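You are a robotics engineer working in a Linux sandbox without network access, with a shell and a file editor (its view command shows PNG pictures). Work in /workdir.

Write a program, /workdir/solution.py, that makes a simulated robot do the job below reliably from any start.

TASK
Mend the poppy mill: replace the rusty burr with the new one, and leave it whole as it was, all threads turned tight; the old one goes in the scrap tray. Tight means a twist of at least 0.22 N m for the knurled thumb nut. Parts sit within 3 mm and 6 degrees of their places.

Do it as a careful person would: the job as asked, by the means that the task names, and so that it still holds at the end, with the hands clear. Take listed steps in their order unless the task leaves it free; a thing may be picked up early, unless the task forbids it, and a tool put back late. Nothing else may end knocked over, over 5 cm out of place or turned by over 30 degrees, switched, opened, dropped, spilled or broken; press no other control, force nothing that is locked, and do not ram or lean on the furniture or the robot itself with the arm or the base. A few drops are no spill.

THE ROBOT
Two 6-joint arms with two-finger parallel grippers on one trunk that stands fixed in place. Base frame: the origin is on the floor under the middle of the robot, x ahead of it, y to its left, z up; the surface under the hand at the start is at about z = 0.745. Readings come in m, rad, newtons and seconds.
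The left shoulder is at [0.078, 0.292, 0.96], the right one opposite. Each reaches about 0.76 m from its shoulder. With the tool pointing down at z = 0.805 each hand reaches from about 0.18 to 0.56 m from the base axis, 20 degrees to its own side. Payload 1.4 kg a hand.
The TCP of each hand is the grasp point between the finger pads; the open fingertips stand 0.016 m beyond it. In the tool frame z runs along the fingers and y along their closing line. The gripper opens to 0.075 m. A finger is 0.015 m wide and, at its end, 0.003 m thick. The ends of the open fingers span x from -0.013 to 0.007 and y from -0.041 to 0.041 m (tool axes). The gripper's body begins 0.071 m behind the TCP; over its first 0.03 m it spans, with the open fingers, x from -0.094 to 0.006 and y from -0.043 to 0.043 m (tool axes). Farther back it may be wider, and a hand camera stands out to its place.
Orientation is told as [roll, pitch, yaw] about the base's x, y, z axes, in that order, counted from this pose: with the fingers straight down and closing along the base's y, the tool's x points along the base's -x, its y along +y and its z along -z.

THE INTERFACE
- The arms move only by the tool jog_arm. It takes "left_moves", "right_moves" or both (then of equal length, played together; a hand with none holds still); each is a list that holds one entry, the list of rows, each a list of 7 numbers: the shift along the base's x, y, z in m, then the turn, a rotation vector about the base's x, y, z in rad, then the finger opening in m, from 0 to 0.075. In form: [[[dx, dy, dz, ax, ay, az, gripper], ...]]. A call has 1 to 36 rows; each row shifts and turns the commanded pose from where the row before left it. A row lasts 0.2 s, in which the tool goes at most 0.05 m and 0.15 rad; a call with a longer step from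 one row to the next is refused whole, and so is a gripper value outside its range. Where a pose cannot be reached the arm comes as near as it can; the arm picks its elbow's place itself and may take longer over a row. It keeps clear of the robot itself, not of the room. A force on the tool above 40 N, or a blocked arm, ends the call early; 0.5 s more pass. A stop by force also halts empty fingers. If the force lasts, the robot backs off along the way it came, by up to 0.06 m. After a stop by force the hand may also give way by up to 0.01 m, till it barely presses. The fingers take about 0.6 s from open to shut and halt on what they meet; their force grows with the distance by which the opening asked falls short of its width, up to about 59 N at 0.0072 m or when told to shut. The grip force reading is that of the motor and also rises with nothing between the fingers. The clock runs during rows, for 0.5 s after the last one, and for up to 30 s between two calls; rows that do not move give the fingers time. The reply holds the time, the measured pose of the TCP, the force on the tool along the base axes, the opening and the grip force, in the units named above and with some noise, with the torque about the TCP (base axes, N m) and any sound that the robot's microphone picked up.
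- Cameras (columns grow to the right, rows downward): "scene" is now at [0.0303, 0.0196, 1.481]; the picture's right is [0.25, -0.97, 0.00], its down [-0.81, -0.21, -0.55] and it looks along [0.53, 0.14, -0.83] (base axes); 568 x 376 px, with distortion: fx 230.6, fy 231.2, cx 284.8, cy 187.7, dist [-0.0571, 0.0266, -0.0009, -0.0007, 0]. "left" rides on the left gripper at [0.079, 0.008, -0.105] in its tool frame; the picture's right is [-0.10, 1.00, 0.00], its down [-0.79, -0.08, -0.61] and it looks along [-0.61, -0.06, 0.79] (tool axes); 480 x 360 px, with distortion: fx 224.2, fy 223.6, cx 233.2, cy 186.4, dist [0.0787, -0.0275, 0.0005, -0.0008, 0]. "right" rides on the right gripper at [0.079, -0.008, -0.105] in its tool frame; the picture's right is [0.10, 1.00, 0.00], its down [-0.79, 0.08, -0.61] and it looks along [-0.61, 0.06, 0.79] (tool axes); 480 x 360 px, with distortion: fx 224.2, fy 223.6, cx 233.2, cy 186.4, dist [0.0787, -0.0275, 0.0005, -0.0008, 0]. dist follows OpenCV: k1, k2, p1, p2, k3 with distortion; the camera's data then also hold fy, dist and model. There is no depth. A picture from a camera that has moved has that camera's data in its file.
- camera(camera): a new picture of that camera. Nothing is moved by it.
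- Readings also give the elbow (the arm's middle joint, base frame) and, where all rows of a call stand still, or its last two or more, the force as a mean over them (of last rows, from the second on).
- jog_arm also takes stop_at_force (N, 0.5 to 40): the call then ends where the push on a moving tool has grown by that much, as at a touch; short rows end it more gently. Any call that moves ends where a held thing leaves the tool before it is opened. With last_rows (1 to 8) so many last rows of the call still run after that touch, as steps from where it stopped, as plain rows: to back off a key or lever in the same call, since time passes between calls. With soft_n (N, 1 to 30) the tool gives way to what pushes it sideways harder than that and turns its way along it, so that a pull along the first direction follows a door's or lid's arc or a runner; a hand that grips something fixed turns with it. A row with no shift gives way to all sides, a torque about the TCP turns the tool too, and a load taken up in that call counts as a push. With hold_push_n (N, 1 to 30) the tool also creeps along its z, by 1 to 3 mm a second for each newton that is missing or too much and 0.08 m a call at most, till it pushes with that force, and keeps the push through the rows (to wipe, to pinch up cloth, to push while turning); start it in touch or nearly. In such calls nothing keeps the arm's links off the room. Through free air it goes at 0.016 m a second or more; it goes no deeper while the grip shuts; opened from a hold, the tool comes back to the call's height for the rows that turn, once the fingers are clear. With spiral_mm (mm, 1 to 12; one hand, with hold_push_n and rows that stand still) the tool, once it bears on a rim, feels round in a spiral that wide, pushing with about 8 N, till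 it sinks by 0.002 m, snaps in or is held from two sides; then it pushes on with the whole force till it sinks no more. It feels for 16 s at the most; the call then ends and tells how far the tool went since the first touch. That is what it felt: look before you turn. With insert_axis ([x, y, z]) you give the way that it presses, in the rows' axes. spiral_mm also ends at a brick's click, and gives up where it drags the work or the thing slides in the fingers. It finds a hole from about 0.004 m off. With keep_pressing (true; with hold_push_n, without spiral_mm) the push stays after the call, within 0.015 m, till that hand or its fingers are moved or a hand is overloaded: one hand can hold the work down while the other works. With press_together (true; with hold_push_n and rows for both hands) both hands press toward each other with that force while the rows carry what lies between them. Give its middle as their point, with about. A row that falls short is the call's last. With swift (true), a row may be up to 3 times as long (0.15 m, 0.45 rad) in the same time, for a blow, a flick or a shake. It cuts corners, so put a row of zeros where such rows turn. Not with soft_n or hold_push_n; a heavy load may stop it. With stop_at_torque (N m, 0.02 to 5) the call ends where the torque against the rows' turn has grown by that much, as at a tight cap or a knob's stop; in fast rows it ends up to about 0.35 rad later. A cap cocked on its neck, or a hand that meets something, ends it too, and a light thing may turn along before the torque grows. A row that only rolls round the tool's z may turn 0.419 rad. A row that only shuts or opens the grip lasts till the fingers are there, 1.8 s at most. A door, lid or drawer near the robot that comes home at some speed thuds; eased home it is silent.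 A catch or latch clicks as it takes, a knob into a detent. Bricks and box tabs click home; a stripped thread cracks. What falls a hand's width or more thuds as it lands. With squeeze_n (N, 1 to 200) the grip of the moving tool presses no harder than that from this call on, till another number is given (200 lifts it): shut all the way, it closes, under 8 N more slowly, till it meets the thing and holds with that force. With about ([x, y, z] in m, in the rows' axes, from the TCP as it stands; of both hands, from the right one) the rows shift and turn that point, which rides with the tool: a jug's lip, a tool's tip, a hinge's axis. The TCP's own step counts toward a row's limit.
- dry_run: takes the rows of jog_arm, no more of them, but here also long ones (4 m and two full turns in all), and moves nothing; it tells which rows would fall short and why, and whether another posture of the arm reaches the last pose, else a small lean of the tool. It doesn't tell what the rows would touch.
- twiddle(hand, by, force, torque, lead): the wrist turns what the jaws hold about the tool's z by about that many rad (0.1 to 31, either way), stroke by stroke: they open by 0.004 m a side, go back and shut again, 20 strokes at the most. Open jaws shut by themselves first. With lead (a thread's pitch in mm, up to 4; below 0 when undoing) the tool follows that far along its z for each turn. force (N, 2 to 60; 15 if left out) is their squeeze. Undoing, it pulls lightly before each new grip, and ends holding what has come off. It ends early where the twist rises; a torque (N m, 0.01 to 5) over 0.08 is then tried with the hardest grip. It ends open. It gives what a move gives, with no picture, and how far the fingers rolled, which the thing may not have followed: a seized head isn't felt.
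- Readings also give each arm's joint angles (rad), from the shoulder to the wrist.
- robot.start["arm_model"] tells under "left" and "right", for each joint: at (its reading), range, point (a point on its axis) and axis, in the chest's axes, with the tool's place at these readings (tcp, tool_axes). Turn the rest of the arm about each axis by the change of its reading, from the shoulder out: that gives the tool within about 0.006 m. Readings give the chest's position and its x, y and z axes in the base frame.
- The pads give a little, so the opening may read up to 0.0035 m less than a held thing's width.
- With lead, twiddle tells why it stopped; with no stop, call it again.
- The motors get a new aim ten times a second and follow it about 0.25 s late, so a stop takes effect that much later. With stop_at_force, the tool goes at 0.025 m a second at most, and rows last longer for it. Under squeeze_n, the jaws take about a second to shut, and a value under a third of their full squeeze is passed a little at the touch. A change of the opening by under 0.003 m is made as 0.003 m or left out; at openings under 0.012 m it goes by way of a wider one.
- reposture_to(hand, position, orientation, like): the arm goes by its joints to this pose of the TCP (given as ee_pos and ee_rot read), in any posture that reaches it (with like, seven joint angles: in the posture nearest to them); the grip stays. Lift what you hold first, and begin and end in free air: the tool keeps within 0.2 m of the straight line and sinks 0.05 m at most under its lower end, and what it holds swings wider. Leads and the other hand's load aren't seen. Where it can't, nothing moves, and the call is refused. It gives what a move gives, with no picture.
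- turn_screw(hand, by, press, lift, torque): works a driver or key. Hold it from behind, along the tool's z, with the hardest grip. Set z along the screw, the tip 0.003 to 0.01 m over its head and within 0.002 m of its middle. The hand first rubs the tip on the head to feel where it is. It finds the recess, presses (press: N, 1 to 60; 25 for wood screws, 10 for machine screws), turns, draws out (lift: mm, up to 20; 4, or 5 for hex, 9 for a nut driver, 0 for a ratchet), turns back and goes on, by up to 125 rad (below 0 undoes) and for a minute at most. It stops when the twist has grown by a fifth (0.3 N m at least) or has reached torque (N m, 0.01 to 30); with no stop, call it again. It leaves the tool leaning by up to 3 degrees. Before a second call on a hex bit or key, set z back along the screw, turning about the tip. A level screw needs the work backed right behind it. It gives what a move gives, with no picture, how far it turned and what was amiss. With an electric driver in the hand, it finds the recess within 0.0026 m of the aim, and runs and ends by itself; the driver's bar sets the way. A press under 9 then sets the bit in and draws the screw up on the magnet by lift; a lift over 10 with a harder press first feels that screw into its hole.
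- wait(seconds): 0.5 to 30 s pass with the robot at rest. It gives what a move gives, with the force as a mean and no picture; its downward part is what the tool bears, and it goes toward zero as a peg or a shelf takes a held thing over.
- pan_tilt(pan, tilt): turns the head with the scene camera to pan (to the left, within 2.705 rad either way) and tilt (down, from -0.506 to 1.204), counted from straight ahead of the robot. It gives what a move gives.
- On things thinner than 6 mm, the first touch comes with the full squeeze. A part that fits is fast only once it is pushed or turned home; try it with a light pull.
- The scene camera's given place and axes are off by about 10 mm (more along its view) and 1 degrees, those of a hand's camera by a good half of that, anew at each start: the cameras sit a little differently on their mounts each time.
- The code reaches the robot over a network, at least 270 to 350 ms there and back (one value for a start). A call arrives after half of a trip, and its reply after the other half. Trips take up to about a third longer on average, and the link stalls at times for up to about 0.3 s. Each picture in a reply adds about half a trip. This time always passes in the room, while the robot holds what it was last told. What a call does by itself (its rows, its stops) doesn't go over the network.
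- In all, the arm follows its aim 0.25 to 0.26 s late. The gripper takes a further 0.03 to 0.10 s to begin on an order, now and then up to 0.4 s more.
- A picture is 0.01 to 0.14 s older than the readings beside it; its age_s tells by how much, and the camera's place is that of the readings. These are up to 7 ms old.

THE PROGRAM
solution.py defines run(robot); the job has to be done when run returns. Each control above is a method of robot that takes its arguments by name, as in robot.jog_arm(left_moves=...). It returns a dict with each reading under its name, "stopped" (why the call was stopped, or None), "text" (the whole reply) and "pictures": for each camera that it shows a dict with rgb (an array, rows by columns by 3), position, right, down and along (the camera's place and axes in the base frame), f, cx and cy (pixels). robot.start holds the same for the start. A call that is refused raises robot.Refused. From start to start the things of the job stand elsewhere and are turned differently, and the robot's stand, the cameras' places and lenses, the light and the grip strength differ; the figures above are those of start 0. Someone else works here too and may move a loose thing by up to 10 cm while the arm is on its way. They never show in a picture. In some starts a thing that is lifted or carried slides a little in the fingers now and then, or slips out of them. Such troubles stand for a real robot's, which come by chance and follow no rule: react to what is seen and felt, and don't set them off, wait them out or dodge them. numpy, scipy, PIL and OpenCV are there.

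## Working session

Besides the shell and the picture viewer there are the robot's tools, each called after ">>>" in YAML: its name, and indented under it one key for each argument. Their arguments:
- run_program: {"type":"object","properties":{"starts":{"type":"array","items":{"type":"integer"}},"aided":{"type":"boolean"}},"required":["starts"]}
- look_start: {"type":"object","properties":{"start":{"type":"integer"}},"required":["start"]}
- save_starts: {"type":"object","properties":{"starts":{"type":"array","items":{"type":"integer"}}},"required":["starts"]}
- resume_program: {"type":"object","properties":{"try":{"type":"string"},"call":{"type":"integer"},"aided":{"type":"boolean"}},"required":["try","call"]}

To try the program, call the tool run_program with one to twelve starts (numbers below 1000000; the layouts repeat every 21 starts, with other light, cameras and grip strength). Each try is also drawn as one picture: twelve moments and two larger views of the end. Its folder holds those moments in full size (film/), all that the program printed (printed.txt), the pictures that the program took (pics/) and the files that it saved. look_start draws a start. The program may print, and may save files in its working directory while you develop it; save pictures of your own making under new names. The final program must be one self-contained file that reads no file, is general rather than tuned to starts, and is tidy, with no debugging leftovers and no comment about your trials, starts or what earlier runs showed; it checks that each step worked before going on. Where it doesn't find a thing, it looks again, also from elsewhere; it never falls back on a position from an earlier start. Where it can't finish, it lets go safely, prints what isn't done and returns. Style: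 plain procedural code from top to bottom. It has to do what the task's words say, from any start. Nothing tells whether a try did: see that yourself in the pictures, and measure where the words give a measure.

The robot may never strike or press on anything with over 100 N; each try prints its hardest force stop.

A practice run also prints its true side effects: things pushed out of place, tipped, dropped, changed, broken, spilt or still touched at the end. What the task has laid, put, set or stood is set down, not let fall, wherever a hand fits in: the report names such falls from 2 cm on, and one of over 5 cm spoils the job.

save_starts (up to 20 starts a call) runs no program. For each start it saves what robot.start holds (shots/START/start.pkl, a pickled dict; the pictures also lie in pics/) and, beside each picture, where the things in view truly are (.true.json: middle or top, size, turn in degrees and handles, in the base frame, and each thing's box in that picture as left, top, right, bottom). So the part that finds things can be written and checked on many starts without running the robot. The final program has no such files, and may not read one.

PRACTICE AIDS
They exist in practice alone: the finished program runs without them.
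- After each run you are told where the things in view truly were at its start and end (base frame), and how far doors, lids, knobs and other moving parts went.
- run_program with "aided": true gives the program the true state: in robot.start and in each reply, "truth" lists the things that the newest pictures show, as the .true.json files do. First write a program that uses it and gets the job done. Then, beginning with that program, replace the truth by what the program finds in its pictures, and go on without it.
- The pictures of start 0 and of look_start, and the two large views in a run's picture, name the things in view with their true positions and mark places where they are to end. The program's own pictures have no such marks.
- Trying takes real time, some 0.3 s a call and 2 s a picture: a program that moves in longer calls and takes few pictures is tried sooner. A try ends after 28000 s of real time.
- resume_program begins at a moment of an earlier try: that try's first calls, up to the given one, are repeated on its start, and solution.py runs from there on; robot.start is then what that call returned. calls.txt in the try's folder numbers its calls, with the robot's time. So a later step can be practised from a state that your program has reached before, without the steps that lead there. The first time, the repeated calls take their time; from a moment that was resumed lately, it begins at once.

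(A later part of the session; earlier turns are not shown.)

View /workdir/v/a.png

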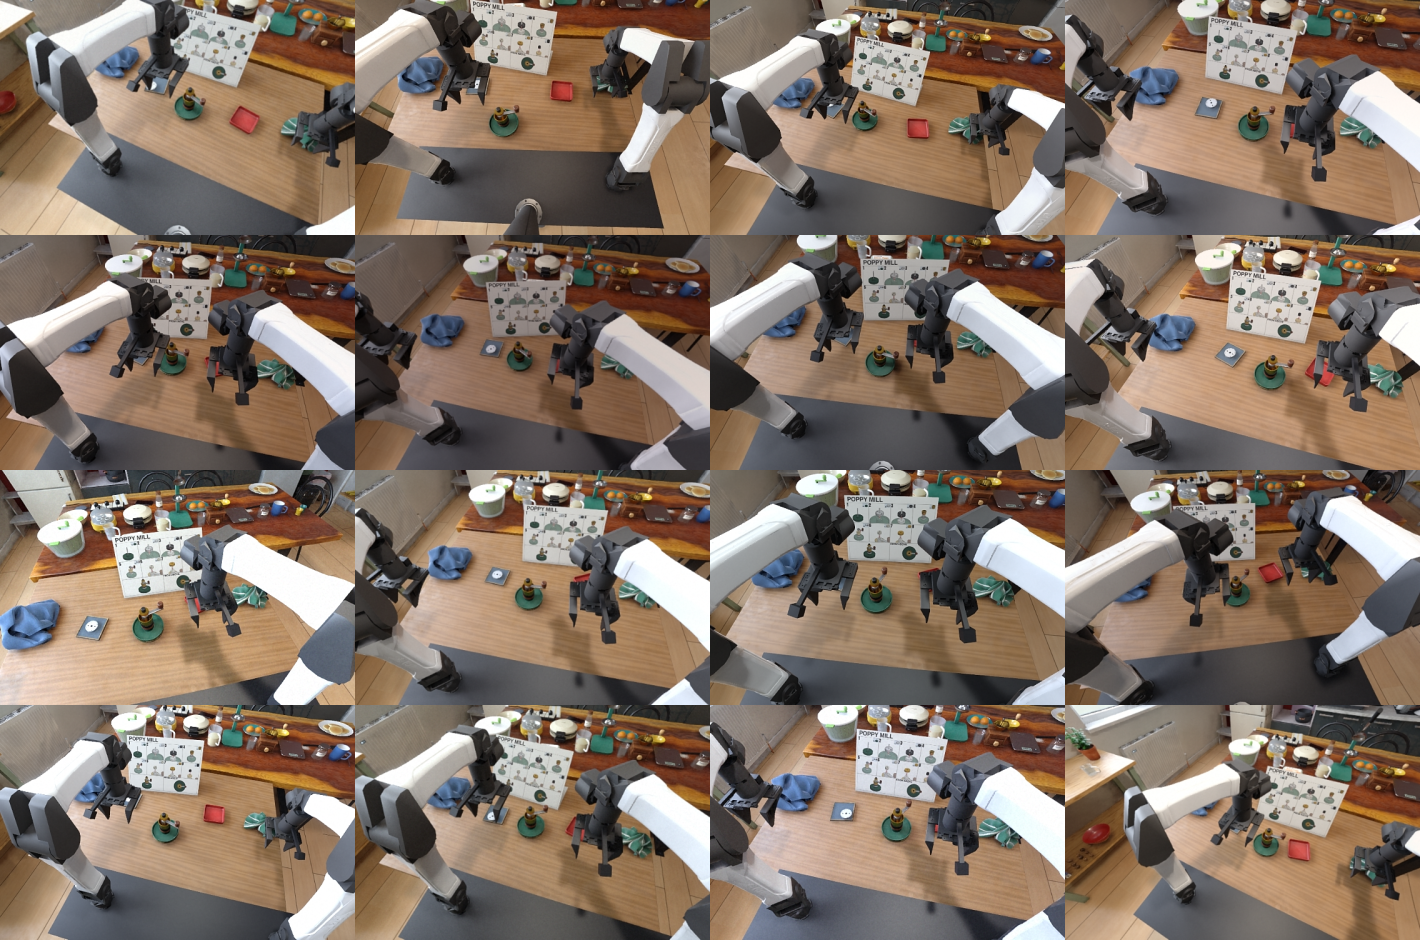

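```bash
cd /workdir; nproc; free -g | head -2; ls; cat kin0.py; cat mot.py
```

```text
2
               total        used        free      shared  buff/cache   available
Mem:               3           0           3           0           0           3
__pycache__
cal1.pkl
cal1.py
cal2.py
fdata.pkl
fing.pkl
fingerba.py
fingerba2.py
kin0.py
lib0.py
millba.py
mont.py
mot.py
pics
plt0.py
runs
shots
solution.py
start0
tab.py
v
vis0.py
import numpy as np, cv2
from scipy.spatial.transform import Rotation as Rot
J6=[0,1,3,4,5,6]
def rot(v): return cv2.Rodrigues(np.asarray(v,float))[0]
def rotvec(R): return Rot.from_matrix(R).as_rotvec()
def arm(start,h):
    m=start['arm_model'][h]; u,_,v=np.linalg.svd(np.array(m['tool_axes']).T)
    ax=np.array(m['axis'])[J6]; c=np.array(start['chest position'])
    return dict(at=np.array(m['at'])[J6],point=np.array(m['point'])[J6]+c,axis=ax/np.linalg.norm(ax,axis=1)[:,None],tcp=np.array(m['tcp'])+c,R=u@v,range=np.array(m['range'])[J6])
def fk(a,q):
    R=np.eye(3); t=np.zeros(3); W=[];P=[]
    for w,p,d in zip(a['axis'],a['point'],q-a['at']):
        W.append(R@w); P.append(R@p+t); E=rot(w*d); t=t+R@(p-E@p); R=R@E
    p=R@a['tcp']+t; W=np.array(W)
    return p,R@a['R'],np.r_[np.cross(W,p-np.array(P)).T,W.T]
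def ik(a,p,R,q):
    q=np.array(q,float)
    for _ in range(60):
        p0,R0,J=fk(a,q); e=np.r_[p-p0,rotvec(R@R0.T)]
        if np.abs(e).max()<1e-6: break
        d=np.linalg.solve(J.T@J+1e-5*np.eye(6),J.T@e); q=q+d*min(1,0.3/np.abs(d).max())
    ok=np.abs(e).max()<1e-4 and (q>a['range'][:,0]+.02).all() and (q<a['range'][:,1]-.02).all()
    return q,ok
import numpy as np, cv2, pickle
from scipy.spatial.transform import Rotation as Rot
from kin0 import *
from lib0 import rpy2R,R2rpy,extra
np.set_printoptions(precision=2,suppress=True,linewidth=200)
S={}
CAL0=np.r_[np.radians([-0.7,-1.77,1.37,1.31,-1.4,-1.79]),[0,.06,.01,.06,.03,.02],[0,.06,.04,.04,-.03,-.02],np.array([9.5,-1.33,2.99,0.3,0.18,-0.2])/1000,np.radians([.28,-.27,.56])]
def log(*a):
    print(*a,file=S['f'],flush=True)
def true_pose(a,q):
    x=a['cal']; p,R,J=fk(a,q)
    dq=x[:6]+x[6:12]*(J[:3].T@[0,0,-1.])+x[12:18]*(J[3:].T@np.cross(R@[-.04,0,-.12],[0,0,-1.]))
    p,R,J=fk(a,q+dq)
    return p+x[18:21]+R@x[21:24],R@rot(x[24:27]),J
def solve(a,p,R,q):
    q=np.array(q,float)
    for _ in range(60):
        p0,R0,J=true_pose(a,q); e=np.r_[p-p0,rotvec(R@R0.T)]
        if np.abs(e).max()<1e-5: break
        d=np.linalg.solve(J.T@J+1e-5*np.eye(6),J.T@e); q=q+d*min(1,0.3/np.abs(d).max())
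    return q,np.abs(e).max()<1e-4 and (q>a['range'][:,0]+.03).all() and (q<a['range'][:,1]-.03).all()
def read(r):
    S['r']=r
    for h in ('left','right'):
        a=S[h]; q=np.array(r[h+'_joint angles'])[J6]
        p,R,J=fk(a,q); W=np.array([1e4]*3+[1e3]*3); e=np.r_[r[h+'_ee_pos']-p,rotvec(rpy2R(r[h+'_ee_rot'])@R.T)]*W; J=J*W[:,None]
        a['q']=q+np.linalg.solve(J.T@J+np.eye(6)*1e6,J.T@e)
        a['p'],a['Rt'],_=true_pose(a,a['q']); a['w']=r[h+'_width']; a['F']=np.array(r[h+'_wrist_force']); a['T']=np.array(r[h+'_ft_torque'])
    return r
def init(robot,model=None):
    S['robot']=Count(robot); S['f']=open('log.txt','w')
    for h in ('left','right'):
        S[h]=arm(model or robot.start,h); S[h].update(name=h,cal=np.zeros(27),mid=np.zeros(6),half=np.array([.008,.021,.019,.014,.011,.009]),dir=np.zeros(6)); S[h]['mid'][1]=-.004
    read(robot.start)
    for h in ('left','right'): S[h]['qc']=S[h]['q'].copy(); S[h]['g']=min(0.075,S[h]['w'])
    return S['left'],S['right']
def send(a,Q,g=None,hold=1,**kw):
    g=a['g'] if g is None else g; rows=[]; p,R,_=fk(a,a['qc'])
    for q in Q:
        p1,R1,_=fk(a,q); d=np.r_[p1-p,rotvec(R1@R.T)]; n=int(max(np.linalg.norm(d[:3])/.048,np.linalg.norm(d[3:])/.145))+1
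        rows+=[[float(v) for v in d/n]+[float(g)]]*n; p,R=p1,R1
    rows+=[[0.]*6+[float(g)]]*hold
    for i in range(0,len(rows),36): r=read(S['robot'].jog_arm(**{a['name']+'_moves':[rows[i:i+36]]},**kw))
    if len(Q): a['qc']=Q[-1]
    a['g']=g
    if r['stopped'] or extra(r): log('   !!',r['stopped'],extra(r)[:200])
    if r['stopped']: a['qc']=a['q'].copy()
    if r['stopped'] or 'out of reach' in r['text']: raise RuntimeError('stopped')
    return r
def status(a,tag=''):
    r=S['r']; log(f"{tag} t={r['time_s']:.1f} p={(a['p']*1000).round(1)} rpy={np.degrees(R2rpy(a['Rt'])).round(1)} F={a['F']} w={a['w']} gf={r[a['name']+'_grasp_force']}")
def follow(a,poses,g=None,learn=True,hold=1,**kw):
    q0=a['q'].copy(); q=q0; ref=q0.copy(); Q=[]; P=[q0]; d=np.zeros(6)
    for p,R in poses:
        q,ok=solve(a,p,R,q)
        if not ok: raise RuntimeError(f'unreachable {p} {q}')
        m=np.abs(q-ref)>[.0015,.003,.004,.003,.003,.003]; d[m]=np.sign(q-ref)[m]; ref[m]=q[m]
        Q.append(q+a['mid']+a['half']*d); P.append(q)
    P.append(q); V=(np.array(P[2:])-np.array(P[:-2]))/0.4; Q=list(np.array(Q)+V*[0,0,0,.09,.09,.09])+[Q[-1]]
    r=send(a,Q,g,max(hold-1,0),**kw); lead=a['qc']-a['q']
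    if learn:
        m=np.abs(a['q']-q0)>.02; a['mid'][m]+=0.3*(lead-a['half']*d-a['mid'])[m]
    if S.get('v'): log('      dq',(q-q0)*1000,'err',(a['q']-q)*1000,'lead',lead*1000,'perr',(a['p']-p)*1000)
    return r
def fine(a,p,tol=.0005,tries=8,ztol=.0012):
    js=[1,3,4]; last=np.zeros(6)
    for k in range(tries):
        e=p-a['p']
        if np.hypot(*e[:2])<tol and abs(e[2])<ztol: break
        J=true_pose(a,a['q'])[2][:3]; dq=np.zeros(6); dq[js]=np.linalg.solve(J[:,js],e)
        if abs(e[2])<ztol*.8: dq[:]=0; dq[3:5]=np.linalg.solve(J[:2,3:5],e[:2])
        dq[np.abs(dq)*np.linalg.norm(J,axis=0)<tol*.6]=0
        d=np.sign(dq); qc=np.where(d*last>0,a['qc']+dq*.8,a['q']+a['mid']+dq+d*a['half']*.6); last=d; q0=a['q']
        send(a,[qc],hold=0)
        if S.get('v'): log('      fine want',dq*1000,'got',(a['q']-q0)*1000,'perr',(a['p']-p)*1000)
    return k
def go(a,p=None,R=None,g=None,step=.03,astep=.1,tol=None,tag='',**kw):
    p=a['p'] if p is None else np.array(p,float); R=a['Rt'] if R is None else R
    for k in range(3 if tol else 1):
        w=rotvec(R@a['Rt'].T); n=int(max(np.linalg.norm(p-a['p'])/step,np.linalg.norm(w)/astep))+1
        r=follow(a,[(a['p']+(p-a['p'])*f,rot(w*f)@a['Rt']) for f in np.arange(1,n+1)/n],g,**kw)
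        if np.linalg.norm(p-a['p'])<.004 and np.linalg.norm(rotvec(R@a['Rt'].T))<0.02: break
    j=fine(a,p,tol) if tol else 0
    status(a,tag+f' [{k+1},{j}]'); return r
def grip(a,g,tag='',**kw):
    r=send(a,[],g,1,**kw); status(a,tag); return r
def pose(yaw,lean=0): return rot([0,0,yaw])@rot([0,-lean,0])@np.diag([-1.,1,-1])
def snap(cam,name):
    r=S['robot'].camera(camera=cam); pic=r['pictures'][cam]
    cv2.imwrite(name+'.png',pic['rgb'][::-1,::-1,::-1] if cam!='scene' else pic['rgb'][:,:,::-1])
    pickle.dump((r,{k:S[cam][k] for k in ('p','Rt','q','w')} if cam!='scene' else None),open(name+'.pkl','wb'))
    return r
def truth(r,*names):
    for t in r.get('truth',[]):
        if any(n in t['name'] for n in names): log('     truth',t['name'],np.array(t['centre'])*1000,t.get('yaw'),t.get('tilt'),t.get('foot_top_z'))

class Count:
    def __init__(s,r): s.r=r; s.n=0
    def __getattr__(s,k):
        f=getattr(s.r,k)
        if not callable(f): return f
        def g(**kw):
            s.n+=1; return f(**kw)
        return g
def checkpoint(name):
    read(S['robot'].wait(seconds=0.5)); log('CHECKPOINT',name,S['robot'].n)
    pickle.dump(({k:v for k,v in S.items() if k not in('robot','f')},S['robot'].n),open(name+'.ck','wb'))
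def restore(robot,f):
    d,n=pickle.load(open('/workdir/runs/'+f+'.ck','rb')); S.update(d); S['robot']=Count(robot); S['robot'].n=n; S['f']=open('log.txt','w'); read(robot.start)
    return S['left'],S['right']
def rows_to(a,Q,G,swift=False):
    rows=[]; p,R,_=fk(a,a['qc']); k=3 if swift else 1
    for q,g in zip(Q,G):
        p1,R1,_=fk(a,q); d=np.r_[p1-p,rotvec(R1@R.T)]; n=int(max(np.linalg.norm(d[:3])/.048/k,np.linalg.norm(d[3:])/.148/k))+1
        if np.abs(d).max()<1e-9: d*=0
        rows+=[[float(v) for v in d/n]+[float(g)]]*n; p,R=p1,R1
    return rows
def play(a,steps,**kw):
    q=a['q'].copy(); ref=q.copy(); Q=[]; G=[]; d=np.zeros(6); qc=a['qc']
    for s in steps:
        if s[0] is not None:
            q,ok=solve(a,s[0],s[1],q)
            if not ok: raise RuntimeError(f'unreachable {s[0]} {q}')
            m=np.abs(q-ref)>[.0015,.003,.004,.003,.003,.003]; d[m]=np.sign(q-ref)[m]; ref[m]=q[m]; qc=q+a['mid']+a['half']*d
        Q.append(qc); G.append(s[2])
    rows=rows_to(a,Q,G,kw.get('swift'))
    for i in range(0,len(rows),36): r=read(S['robot'].jog_arm(**{a['name']+'_moves':[rows[i:i+36]]},**kw))
    a['qc']=Q[-1]; a['g']=G[-1]
    if r['stopped'] or extra(r): log('   !!',r['stopped'],extra(r)[:200])
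    if r['stopped']: a['qc']=a['q'].copy()
    if r['stopped'] or 'out of reach' in r['text']: raise RuntimeError('stopped')
    return r

def tcp(xy,z,R): return np.r_[xy,.745+z/1000]-R@[0,0,.010]
```

```bash
cd /workdir; cat vis0.py; cat fingerba2.py; cat lib0.py
```

```text
import numpy as np, cv2, pickle
from scipy.spatial.transform import Rotation as Rot
from lib0 import rpy2R
def rot(v): return cv2.Rodrigues(np.asarray(v,float))[0]
def lens(pic): return (pic['f'],pic.get('fy',pic['f']),pic['cx'],pic['cy'],np.asarray(pic.get('dist',np.zeros(5)),float))
def axes(pic):
    A=np.array([pic['right'],pic['down'],pic['along']],float).T
    u,_,v=np.linalg.svd(A); return u@v
def project(L,Q):
    fx,fy,cx,cy,d=L
    z=np.maximum(Q[...,2],1e-3); x=Q[...,0]/z; y=Q[...,1]/z
    r2=np.minimum(x*x+y*y,2.2); k=1+r2*(d[0]+r2*(d[1]+r2*d[4]))
    return np.stack([fx*(x*k+2*d[2]*x*y+d[3]*(r2+2*x*x))+cx, fy*(y*k+d[2]*(r2+2*y*y)+2*d[3]*x*y)+cy],-1)
def rays(L,uv):
    fx,fy,cx,cy,d=L
    uv=np.asarray(uv,float).reshape(-1,1,2)
    xy=cv2.undistortPointsIter(uv,np.array([[fx,0,cx],[0,fy,cy],[0,0,1.]]),d,None,None,(3,30,1e-9)).reshape(-1,2)
    return np.c_[xy,np.ones(len(xy))]
def sample(img,uv):
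    uv=np.asarray(uv,np.float32); sh=uv.shape[:-1]; m=uv.reshape(sh[0],-1,2)
    return cv2.remap(img,m,None,cv2.INTER_LINEAR,borderMode=cv2.BORDER_REPLICATE).reshape(sh+img.shape[2:])
def find_edges(img,uv,n,k,pol=None):
    s=np.arange(-k-1.5,k+1.6,0.5); t=np.c_[-n[:,1],n[:,0]]
    P=uv[:,None,None]+s[None,:,None,None]*n[:,None,None]+np.array([-1.,0,1])[None,None,:,None]*t[:,None,None]
    v=sample(img,P).mean(2)
    g=v[:,4:]-v[:,:-4]; s=s[2:-2]
    m=np.linalg.norm(g,axis=2) if pol is None else np.maximum(np.einsum('nsc,nc->ns',g,pol),0)
    peak=(m[:,1:-1]>=m[:,:-2])&(m[:,1:-1]>m[:,2:])
    sc=peak*m[:,1:-1]*np.exp(-0.5*(s[1:-1]/k)**2)
    i=sc.argmax(1)+1; r=np.arange(len(i))
    a,b,c=m[r,i-1],m[r,i],m[r,i+1]
    off=s[i]+0.25*(a-c)/np.minimum(a-2*b+c,-1e-6)
    return off,b*(sc.max(1)>0)
def show(img,pts,s=3,box=None,flip=False):
    im=np.clip(img,0,255).astype(np.uint8)[:,:,::-1]
    x0,y0,x1,y1=box or (0,0,im.shape[1],im.shape[0])
    im=cv2.resize(np.ascontiguousarray(im[y0:y1,x0:x1]),None,fx=s,fy=s,interpolation=cv2.INTER_CUBIC)
    for P,c in pts:
        for u,v in np.asarray(P).reshape(-1,2):
            if abs(u)<2000 and abs(v)<2000: cv2.circle(im,(int((u-x0+.5)*s*8-4),int((v-y0+.5)*s*8-4)),7,c,-1,cv2.LINE_AA,3)
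    return cv2.rotate(im,cv2.ROTATE_180) if flip else im

FINGER=np.array([[-0.0559,0.0024,-0.0421],[-0.0345,0.001,-0.0174],[-0.0152,0.0001,0.006],[-0.0048,0,0.016],[0.006,0,0.016],[0.006,0.0026,0.016],[0.0073,0.0065,-0.012],[0.0078,0.0155,-0.035],[0.0081,0.0206,-0.048]])
def hand_mask(L,A,c,w,grow=3):
    m=np.zeros((360,480),np.uint8)
    F=np.r_[[[-0.075,0.003,-0.066]],FINGER,[[0.009,0.027,-0.06],[0.009,0.027,-0.075]]]+[0,w/2,0]
    bar=np.array([[0.009,-0.07,-0.058],[0.009,0.07,-0.058],[0.009,0.07,-0.1],[0.009,-0.07,-0.1]])
    for P in (F,F*[1,-1,1],bar):
        P=np.concatenate([np.linspace(a,b,6) for a,b in zip(P,np.roll(P,-1,0))])
        cv2.fillPoly(m,[np.round(project(L,(P-c)@A)).astype(np.int32)],1)
    return cv2.dilate(m,cv2.getStructuringElement(cv2.MORPH_ELLIPSE,(2*grow+1,2*grow+1)))
def hidden(P,C,solids,eps=0.0007):
    t=np.r_[np.arange(0.0012,0.012,0.0012),np.arange(0.012,0.17,0.003)]
    d=C-P; d/=np.linalg.norm(d,axis=1)[:,None]
    X=P[:,None]+t[None,:,None]*d[:,None]; r=np.hypot(X[...,0],X[...,1]); z=X[...,2]
    h=np.zeros(len(P),bool)
    for z0,z1,r0,r1,i0,i1 in solids:
        f=(z-z0)/(z1-z0)
        h|=((z>z0+eps)&(z<z1-eps)&(r<r0+(r1-r0)*f-eps)&(r>=i0+(i1-i0)*f)).any(1)
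    return h
from vis0 import *
from scipy.optimize import least_squares
from scipy.sparse import lil_matrix
from mont import mont
np.set_printoptions(precision=4,suppress=True,linewidth=150)
data,nom=pickle.load(open('fdata.pkl','rb'))
keys=sorted({(d[0],d[1]) for d in data}); L=lens(data[0][2])
V=np.array([[-0.0498,0,-0.0421],[-0.0302,0,-0.0174],[-0.0122,0,0.006],[-0.003,0,0.016],[0.006,0,0.016],[0.006,0.0025,0.016],[0.006,0.008,-0.012],[0.006,0.017,-0.035],[0.006,0.022,-0.048]])
segs=[(0,1,8),(1,2,8),(2,3,4),(3,4,3),(4,5,2),(5,6,9),(6,7,9),(7,8,5)]
idx=np.concatenate([[a]*n for a,b,n in segs]); fr=np.concatenate([(np.arange(n)+.5)/n for a,b,n in segs])
def pts(V,w,eps=0):
    P=V[idx]+(V[idx+1]-V[idx])*(fr+eps)[:,None]+[0,w/2,0]
    return np.r_[P,P*[1,-1,1]]
def proj(V,d,p,eps=0):
    A,c=nom[d[1]]; return project(L,(pts(V,d[3],eps)-c-p[:3])@(rot(p[3:])@A))
def normals(V,d,p):
    uv=proj(V,d,p); t=proj(V,d,p,0.01)-uv; t/=np.linalg.norm(t,axis=1)[:,None]
    n=np.c_[t[:,1],-t[:,0]]; n[len(idx):]*=-1
    return uv,n
pose={}
imgs=[d[2]['rgb'].astype(np.float32) for d in data]
for d,im in zip(data,imgs):
    if d[3]<0.07: continue
    g=cv2.GaussianBlur(np.log(im.mean(2)+20),(0,0),2.0); G=np.dstack([cv2.Sobel(g,5,1,0),cv2.Sobel(g,5,0,1)])
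    A,c=nom[d[1]]; uv,n=normals(V,d,np.zeros(6))
    T=np.stack(np.meshgrid(np.arange(-14,14.1,1),np.arange(-10,10.1,1),np.arange(-18,18.1,2)),-1).reshape(-1,3)*1e-3
    U=project(L,((pts(V,d[3])-c)@A)[None]-T[:,None])
    sc=np.clip((sample(G,U)*n).sum(2),-.2,.6).mean(1)
    pose[d[:2]]=np.r_[A@T[sc.argmax()],0,0,0]
free=[(0,0),(0,1),(1,0),(1,1),(2,0),(2,1),(3,0),(5,1),(6,0),(6,1),(7,0),(7,1),(8,0),(8,1)]
V0=V.copy()
for it,k in enumerate([5,3,2,2,2]):
    obs=[]
    for d,im in zip(data,imgs):
        uv,n=normals(V,d,pose[d[:2]]); off,st=find_edges(im,uv,n,k,np.tile([.6,.6,.5],(len(uv),1)))
        ok=(st>25)&(uv[:,1]<350)
        ok&=~((np.r_[idx,idx]==0)&(np.r_[fr,fr]<.5))
        if d[3]<0.01: ok&=np.r_[idx,idx]>=5
        obs.append((uv+n*off[:,None],n,ok))
    def unpack(x):
        W=V0.copy()
        for j,(a,b) in enumerate(free): W[a,b]+=x[j]
        return W,{k:x[len(free)+6*i:len(free)+6*i+6] for i,k in enumerate(keys)}
    def res(x):
        W,P=unpack(x)
        r=[((proj(W,d,P[d[:2]])-o[0])*o[1]).sum(1)*o[2]/0.25 for d,o in zip(data,obs)]
        return np.concatenate(r+[x[:len(free)]/0.001]+[P[k]/[.01,.01,.01,.008,.008,.008] for k in keys])
    x=np.r_[[V[a,b]-V0[a,b] for a,b in free],np.concatenate([pose[k] for k in keys])]
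    N=2*len(idx); sp=lil_matrix((N*len(data)+len(x),len(x)))
    for i,d in enumerate(data):
        j=len(free)+6*keys.index(d[:2]); sp[i*N:(i+1)*N,:len(free)]=1; sp[i*N:(i+1)*N,j:j+6]=1
    for j in range(len(x)): sp[N*len(data)+j,j]=1
    o=least_squares(res,x,jac_sparsity=sp,loss='soft_l1',x_scale=1e-3,max_nfev=40)
    V,pose=unpack(o.x); r=res(o.x)[:N*len(data)]*0.25
    print(it,np.median(abs(r[r!=0])),np.mean(r!=0))
print(V)
for h in nom:
    P=np.array([pose[k] for k in keys if k[1]==h]); print(h); print(np.c_[P[:,:3]@nom[h][0]*1000,np.degrees(P[:,3:])].round(1)); print('mean',P.mean(0),'std',P.std(0))
R=r.reshape(len(data),N); print(np.array([np.median(c[c!=0]) if (c!=0).any() else 0 for c in R.T]).round(2))
pickle.dump((V,pose),open('fing.pkl','wb'))
mont([show(imgs[i],[(proj(V,data[i],pose[data[i][:2]]),(0,255,0))],2,(0,140,480,340)) for i in (0,1,2,10,11,18,40,41)],'v/a.png',2,1)
import numpy as np, cv2, pickle, time
from scipy.spatial.transform import Rotation as Rot
np.set_printoptions(precision=4, suppress=True, linewidth=160)
R0=np.diag([-1.,1.,-1.])
def rpy2R(r): return Rot.from_euler('xyz',r).as_matrix()@R0
def R2rpy(R): return Rot.from_matrix(R@R0.T).as_euler('xyz')
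S={}
def init(robot):
    S['robot']=robot; S['r']=robot.start; S['log']=[]
    for h in ('left','right'):
        S[h]=dict(p=np.array(robot.start[h+'_ee_pos']),R=rpy2R(robot.start[h+'_ee_rot']),g=robot.start[h+'_width'])
def note(r,h,tag=''):
    S['r']=r
    c=S[h]
    print(f"{tag} t={r['time_s']:.1f} {h} p={np.array(r[h+'_ee_pos'])} cmd-p={(c['p']-r[h+'_ee_pos'])*1000} rot={np.array(r[h+'_ee_rot'])} cmd={R2rpy(c['R'])} F={r[h+'_wrist_force']} T={r[h+'_ft_torque']} w={r[h+'_width']} gf={r[h+'_grasp_force']} stop={r['stopped']} pics={list(r.get('pictures',{}))}")
def move(h,p=None,rpy=None,g=None,step=0.03,astep=0.12,hold=0,tag='',**kw):
    c=S[h]
    p=c['p'] if p is None else np.array(p,float)
    R=c['R'] if rpy is None else rpy2R(rpy)
    g=c['g'] if g is None else g
    d=p-c['p']; a=Rot.from_matrix(R@c['R'].T).as_rotvec()
    n=max(1,int(np.ceil(max(np.linalg.norm(d)/step,np.linalg.norm(a)/astep))))
    rows=[list(d/n)+list(a/n)+[g]]*n+[[0,0,0,0,0,0,g]]*hold
    for i in range(0,len(rows),36):
        r=S['robot'].jog_arm(**{h+'_moves':[[[float(x) for x in w] for w in rows[i:i+36]]]},**kw)
    c.update(p=p,R=R,g=g); note(r,h,tag)
    return r
def snap(cam,name):
    r=S['robot'].camera(camera=cam)
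    pic=r['pictures'][cam]
    cv2.imwrite(name+'.png',pic['rgb'][:,:,::-1])
    pickle.dump(r,open(name+'.pkl','wb'))
    return r
KNOWN=('time_s','left_','right_','chest','head pan','left joints','right joints')
def extra(r):
    return ' | '.join(l for l in r['text'].split('\n') if not l.startswith(KNOWN))
def raw(h,rows,tag='',**kw):
    p0=np.array(S['r'][h+'_ee_pos']); q0=np.array(S['r'][h+'_joint angles'])
    r=S['robot'].jog_arm(**{h+'_moves':[[[float(x) for x in w] for w in rows]]},**kw)
    S['r']=r
    a=np.sum(np.array(rows),0)
    print(f"{tag} t={r['time_s']:.1f} cmd={a[:3]*1000} {a[3:6]} got={(np.array(r[h+'_ee_pos'])-p0)*1000} p={np.array(r[h+'_ee_pos'])} rot={r[h+'_ee_rot']} dq={np.array(r[h+'_joint angles'])-q0} F={r[h+'_wrist_force']} {r['stopped']} {extra(r)}")
    return r
```

```bash
cd /workdir; cat cal1.py; cat cal2.py; cat solution.py; ls runs runs/021_start0 runs/020_start0 runs/019_start0; cat mont.py
```

```text
from vis0 import *
from kin0 import *
import sys
from mont import mont
np.set_printoptions(precision=4,suppress=True,linewidth=170)
_,nom=pickle.load(open('fdata.pkl','rb')); _,fp=pickle.load(open('fing.pkl','rb'))
A0,c0=nom['left']
G=dict(fr=68,fz=28,fp=1,fb=4,fq=1,br=27,b0=42,b1=54,hr=29,h1=104,hp=.7,hi=26.2,hb=23.8,nr=17.9,n0=132,n1=142,cr=8.8,c1=159,cp=2,lr=12)
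GREEN=np.array([.7,-.7,0]); DARK=np.array([.6,.6,.5]); ANY=np.zeros(3); BRASS=np.array([-.6,-.3,.74])
def model(G):
    g=type('o',(),{k:v/1000 for k,v in G.items()})
    rings=[(g.fr,g.fz,g.fp,1,90,GREEN),(g.fr,g.fb,g.fq,-1,90,GREEN),(g.br,g.b0,0,-1,40,-GREEN),(g.hr,g.h1,g.hp,1,50,ANY),(g.nr,g.n0,0,-1,30,ANY),(g.nr,g.n1,0,1,30,ANY),(g.cr,g.c1,g.cp,1,24,DARK)]
    sides=[(g.fr,g.fb,g.fr,g.fz,6,GREEN),(g.br,g.b0,g.br,g.b1,4,ANY),(g.br,g.b1,g.br,.068,4,DARK),(g.hb,.074,g.hr,g.h1,10,ANY),(g.nr,g.n0,g.nr,g.n1,4,ANY),(g.cr,.1435,g.cr,g.c1-.002,5,DARK),(g.lr,.116,g.lr,.128,4,ANY)]
    solids=[(.004,.028,.068,.068,.065,.065),(.004,0.019,.068,.068,0,0),(0.019,.042,.018,.018,0,0),(.042,.068,.027,.027,0,0),(.068,.074,.024,.024,0,0),(.074,.104,.024,.029,.021,.026),(0.09,.116,.015,.015,0,0),(.116,.132,.012,.012,0,0),(.132,.142,.018,.018,0,0),(.142,.159,.009,.009,0,0)]
    return rings,sides,solids
def points(G,C):
    rings,sides,_=model(G); P=[];N=[];I=[];W=[];V=[]
    for j,(r,z,rho,up,n,pol) in enumerate(rings):
        a=np.arange(n)*2*np.pi/n; rad=np.c_[np.cos(a),np.sin(a),0*a]; p=rad*(r-rho)+[0,0,z-up*rho]
        m=np.cross(np.c_[-np.sin(a),np.cos(a),0*a],C-p); m/=np.linalg.norm(m,axis=1)[:,None]
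        m*=np.sign((m*(rad+[0,0,up])).sum(1))[:,None]
        P.append(p+m*rho); N.append(m); I+=[j]*n; W+=[pol]*n; V.append(((m*rad).sum(1)>0)&(m[:,2]*up>0))
    d=np.hypot(C[0],C[1]); a0=np.arctan2(C[1],C[0])
    for j,(r0,z0,r1,z1,n,pol) in enumerate(sides):
        k=(r1-r0)/(z1-z0); q=(r0+k*(C[2]-z0))/d
        for s in (1,-1):
            a=a0+s*np.arccos(np.clip(q,-1,1)); f=(np.arange(n)+1)/(n+1); r=r0+(r1-r0)*f
            P.append(np.c_[r*np.cos(a),r*np.sin(a),z0+(z1-z0)*f]); N.append(np.tile(np.array([np.cos(a),np.sin(a),-k])/np.hypot(1,k),(n,1))); I+=[100+j]*n; W+=[pol]*n; V.append(np.full(n,abs(q)<1))
    return np.concatenate(P),np.concatenate(N),np.array(I),np.array(W),np.concatenate(V)
def cam(d,x):
    R=rot(x[3:])@d['Rt']; return R@d['Am'],d['pt']+x[:3]+R@d['cm']-d['O']
def geo(d,x,G):
    L=d['L']; A,C=cam(d,x); P,N,I,W,V=points(G,C); uv=project(L,(P-C)@A)
    T=np.cross(N,C-P); t=project(L,(P+T*1e-3-C)@A)-uv; t/=np.linalg.norm(t,axis=1)[:,None]+1e-12; n=np.c_[t[:,1],-t[:,0]]
    n*=np.sign(((project(L,(P+N*1e-3-C)@A)-uv)*n).sum(1))[:,None]
    ok=V&~hidden(P+N*0.0012,C,model(G)[2],0)&(uv[:,0]>3)&(uv[:,0]<476)&(uv[:,1]>3)&(uv[:,1]<356)
    ok&=sample(d['mask'],uv[None])[0]==0
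    return uv,n,ok,I,W
def measure(d,G,k,only=None):
    uv,n,ok,I,W=geo(d,d['x'],G)
    o1,s1=find_edges(d['im'],uv,n,k); o2,s2=find_edges(d['im'],uv,n,k,W); p=np.abs(W).sum(1)>0
    off=np.where(p,o2,o1); ok&=np.where(p,s2,s1)>np.where(p,8,12)
    if only is not None: ok&=np.isin(I,only)
    d['o']=(uv+n*off[:,None],n,ok,I)
def res(d,x,G):
    A,C=cam(d,x); o=d['o']; return ((project(d['L'],(points(G,C)[0]-C)@A)-o[0])*o[1]).sum(1)[o[2]]
def jac(d,G):
    r=res(d,d['x'],G); return r,np.array([(res(d,d['x']+e*1e-5,G)-r)/1e-5 for e in np.eye(6)]).T
def step(d,G,c,pr):
    for _ in range(3):
        r,J=jac(d,G); w=1/(1+(r/c)**2)/0.4**2
        d['H']=J.T@(J*w[:,None]); d['x']=d['x']-np.linalg.solve(d['H']+np.diag(pr**-2),J.T@(w*r)+(d['x']-d['x0'])/pr**2)
def tilt_search(d,G):
    g=cv2.GaussianBlur(d['im'],(0,0),1.2); gx,gy=cv2.Sobel(g,5,1,0)/8,cv2.Sobel(g,5,0,1)/8
    uv,n,ok,I,W=geo(d,d['x'],G); ok&=~np.isin(I,[0,1,100]); A,C=cam(d,d['x']); P=points(G,C)[0][ok]; c=np.array([0,0,.025]); best=[]
    for a in np.arange(-.16,.161,.008):
        B=np.arange(-.16,.161,.008); U=np.array([project(d['L'],((P-c)@rot([a,b,0]).T+c-C)@A) for b in B])
        v=sample(gx,U)*n[ok,:1]+sample(gy,U)*n[ok,1:]; m=np.where(np.abs(W[ok]).sum(1)>0,(v*W[ok]).sum(2),np.linalg.norm(v,axis=2))
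        s=np.clip(m,-5,12).mean(1); best.append((s.max(),a,B[s.argmax()]))
    _,a,b=max(best); R=rot([a,b,0]).T; t=d['pt']+d['x'][:3]-d['O']
    d['x']=np.r_[R@(t-c)+c+d['O']-d['pt'],rotvec(R@rot(d['x'][3:]))]
def load(s,run):
    am,ch,M,log=pickle.load(open(f'runs/{run}_start{s}/log.pkl','rb')); a=arm({'arm_model':am,'chest position':ch},'left')
    pm=fp[(s,'left')]; Am=rot(pm[3:])@A0; cm=c0+pm[:3]; D=[]; q=a['at']
    for l in log:
        p=l['pic']; L=lens(p); Rt=axes(p)@A0.T; pt=np.array(l['r']['left_ee_pos']); qr=np.array(l['r']['left_joint angles'])[J6]
        D.append(dict(im=p['rgb'].astype(np.float32),L=L,Rt=Rt,pt=pt,Am=Am,cm=cm,O=np.r_[M[:2],.745],mask=hand_mask(L,Am,cm,0.075),x=np.zeros(6),x0=np.zeros(6),q=ik(a,pt,Rt,qr)[0],qr=qr,qc=ik(a,l['cp'],l['cR'],qr)[0],a=a,r=l['r'],cc=Rt.T@(p['position']-pt)))
    return D
if __name__=='__main__':
    DD={s:load(s,'006') for s in (0,7)}
    for D in DD.values():
        for d in D:
            pr=np.array([.003,.003,.004,.02,.02,.01])
            for k in (25,12,6,3): measure(d,G,k,[0,1,100]); step(d,G,k/4,pr)
            tilt_search(d,G)
            for k in (3,3,2,2): measure(d,G,k); step(d,G,k/4,pr*[4,4,4,4,4,1])
    ALL=sum(DD.values(),[]); free=[k for k in G if k not in('fr','n1','b0')]; G0=dict(G)
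    for it in range(5):
        H=np.eye(len(free))/0.7**2; b=np.array([G[k]-G0[k] for k in free])/0.7**2
        for d in ALL:
            measure(d,G,2); step(d,G,.4,np.array([.012,.012,.02,.08,.08,.01])); r,J=jac(d,G); w=1/(1+(r/.4)**2)/.4**2
            K=np.array([(res(d,d['x'],{**G,k:G[k]+.01})-r)/.01 for k in free]).T
            B=K.T@(J*w[:,None]); Hi=np.linalg.inv(d['H']+np.diag([1e4]*3+[100,100,1e4]))
            H+=K.T@(K*w[:,None])-B@Hi@B.T; b+=K.T@(w*r)
        for k,v in zip(free,np.linalg.solve(H,b)): G[k]-=0.6*v
        print({k:round(float(v),2) for k,v in G.items()})
    r=np.concatenate([res(d,d['x'],G) for d in ALL]); I=np.concatenate([d['o'][3][d['o'][2]] for d in ALL])
    print([(int(j),int((I==j).sum()),float(np.median(abs(r[I==j])).round(2))) for j in np.unique(I)])
    pickle.dump((G,{s:[{k:v for k,v in d.items() if k not in('im','mask')} for d in D] for s,D in DD.items()}),open('cal1.pkl','wb'))
    ims=[]
    for d in ALL[::7][:12]:
        uv,n,ok,I,W=geo(d,d['x'],G); u=int(np.clip(np.median(uv[:,0]),80,400)); v=int(np.clip(np.median(uv[:,1]),80,280))
        ims.append(show(d['im'],[(uv[ok],(0,255,255))],3,(u-80,v-80,u+80,v+80),True))
    mont(ims,'v/a.png',4,1)
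from vis0 import *
from kin0 import *
from scipy.optimize import least_squares
np.set_printoptions(precision=2,suppress=True,linewidth=170)
G,DD=pickle.load(open('cal1.pkl','rb'))
for s,D in DD.items():
    a=D[0]['a']
    def resid(x,mode):
        out=[]
        for d in D:
            p,R,J=fk(a,d['q']); dq=x[:6].copy()
            if mode>=1:
                dq+=x[8:14]*(J[:3].T@[0,0,-1.])*[0,1,1,1,1,1]+x[14:20]*(J[3:].T@np.cross(R@[-.04,0,-.12],[0,0,-1.]))
            if mode>=2: dq+=x[20:26]*np.clip((d['qc']-d['q'])/0.004,-1,1)
            p1,R1,_=fk(a,d['q']+dq); p1=p1+np.r_[x[6:8],x[26]]+(R1@x[27:30] if mode>=3 else 0)
            if mode>=3: R1=R1@rot(x[30:33])
            pm=d['pt']+d['x'][:3]; Rm=rot(d['x'][3:])@d['Rt']
            w=rotvec(Rm@R1.T); Z=rot([0,0,-w[2]]); pm=Z@(pm-d['O'])+d['O']
            out.append(np.r_[(pm-p1)*1000,np.degrees(w[:2])])
        return np.array(out)
    for mode in (0,1,2,3):
        o=least_squares(lambda x:np.r_[(resid(x,mode)/[.5,.5,.5,.2,.2]).ravel(),x/np.r_[[.05]*6,.01,.01,[.1]*12,[.01]*6,.003,[.005]*3,[.03]*3]],np.zeros(33),loss='soft_l1',x_scale=.01)
        r=resid(o.x,mode); print(s,mode,'mad',np.median(abs(r),0)*1.5,'\n   dq',np.degrees(o.x[:6]),o.x[[6,7,26]]*1000,'g',o.x[8:20],'bl',np.degrees(o.x[20:26]),o.x[27:30]*1000,np.degrees(o.x[30:33]))

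import sys
sys.path.insert(0,'/workdir')
from mot import *
def run(robot):
    L,Rr=restore(robot,'010_start0/nut')
    M=np.array([0.441,0.165]); b=-0.34; lean=0.18; z=139
    def st(tag):
        r=snap('left','x'); t={t['name']:t for t in r['truth']}
        log(tag,'yaw %.1f'%np.degrees(R2rpy(L['Rt'])[2]),'lead',((L['qc']-L['q'])*1000).round(),'Tz',L['T'][2],'F',L['F'],'w',L['w'],S['r']['left_grasp_force'],'nut',t['knurled thumb nut']['yaw'],'foot',t['poppy mill foot']['yaw'],t['poppy mill foot']['centre'][:2],'crank',t['mill crank']['yaw'])
    R=pose(b,lean); go(L,tcp(M,z,R),R,tol=.001); grip(L,0); st('grip')
    for y in (.03,.06,.09,.12,.2,.4,.7):
        R=pose(b+y,lean); go(L,tcp(M,z,R),R,learn=False,hold=2); st('undo %.2f'%y)
    for y in (.4,.3,.2,.1,.05,0,-.05,-.1,-.15,-.2,-.3,-.4,-.5,-.7):
        R=pose(b+y,lean); go(L,tcp(M,z,R),R,learn=False,hold=2); st('do %.2f'%y)
runs:
002_start1
003_start0
004_start0
005_start0
006_start0
006_start7
007_start0
008_start0
009_start0
010_start0
011_start0
012_start0
013_start0
014_start0
015_start0
016_start0
017_start0
018_start0
019_start0
020_start0
021_start0
022_start0

runs/019_start0:
calls.txt
collar.ck
collar_down.pkl
collar_down.png
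collar_grip.pkl
collar_grip.png
collar_lies.pkl
collar_lies.png
collar_up.pkl
collar_up.png
crank.ck
crank0.pkl
crank0.png
crank1.pkl
crank1.png
crank2.ck
crank2.pkl
crank2.png
crank3.pkl
crank3.png
film
film.png
log.txt
nut_down.pkl
nut_down.png
nut_lies.pkl
nut_lies.png
nut_up.pkl
nut_up.png
pics
printed.txt
solution.py
tip1.pkl
tip1.png
tip2.pkl
tip2.png

runs/020_start0:
calls.txt
film
film.png
h0.pkl
h0.png
h1.pkl
h1.png
h2.pkl
h2.png
h3.pkl
h3.png
hopper.ck
k0.pkl
k0.png
k1.pkl
k1.png
k2.pkl
k2.png
log.txt
pics
printed.txt
solution.py

runs/021_start0:
b0.pkl
b0.png
b1.pkl
b1.png
b2.pkl
b2.png
b3.pkl
b3.png
b4.pkl
b4.png
b5.pkl
b5.png
burr.ck
burr2.ck
calls.txt
film
film.png
h1.pkl
h1.png
h3.pkl
h3.png
hopper_down.pkl
hopper_down.png
hopper_lies.pkl
hopper_lies.png
log.txt
pics
printed.txt
r0.pkl
r0.png
r1.pkl
r1.png
r2.pkl
r2.png
r3.pkl
r3.png
r4.pkl
r4.png
r5.pkl
r5.png
runner.ck
runner_down.pkl
runner_down.png
runner_lies.pkl
runner_lies.png
solution.py
import sys,cv2,numpy as np
def mont(files,out,cols=3,scale=1.0,crop=None,label=True):
    ims=[]
    for f in files:
        im=cv2.imread(f) if isinstance(f,str) else f
        if crop: im=im[crop[1]:crop[3],crop[0]:crop[2]]
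        im=cv2.resize(im,None,fx=scale,fy=scale,interpolation=cv2.INTER_CUBIC)
        if label and isinstance(f,str): cv2.putText(im,f[-32:],(2,12),0,0.4,(0,255,255),1)
        ims.append(im)
    h=max(i.shape[0] for i in ims);w=max(i.shape[1] for i in ims)
    rows=(len(ims)+cols-1)//cols
    M=np.zeros((rows*h,cols*w,3),np.uint8)
    for k,i in enumerate(ims):
        M[k//cols*h:k//cols*h+i.shape[0],k%cols*w:k%cols*w+i.shape[1]]=i
    cv2.imwrite(out,M)
if __name__=='__main__':
    mont(sys.argv[4:],sys.argv[1],int(sys.argv[2]),float(sys.argv[3]))
```

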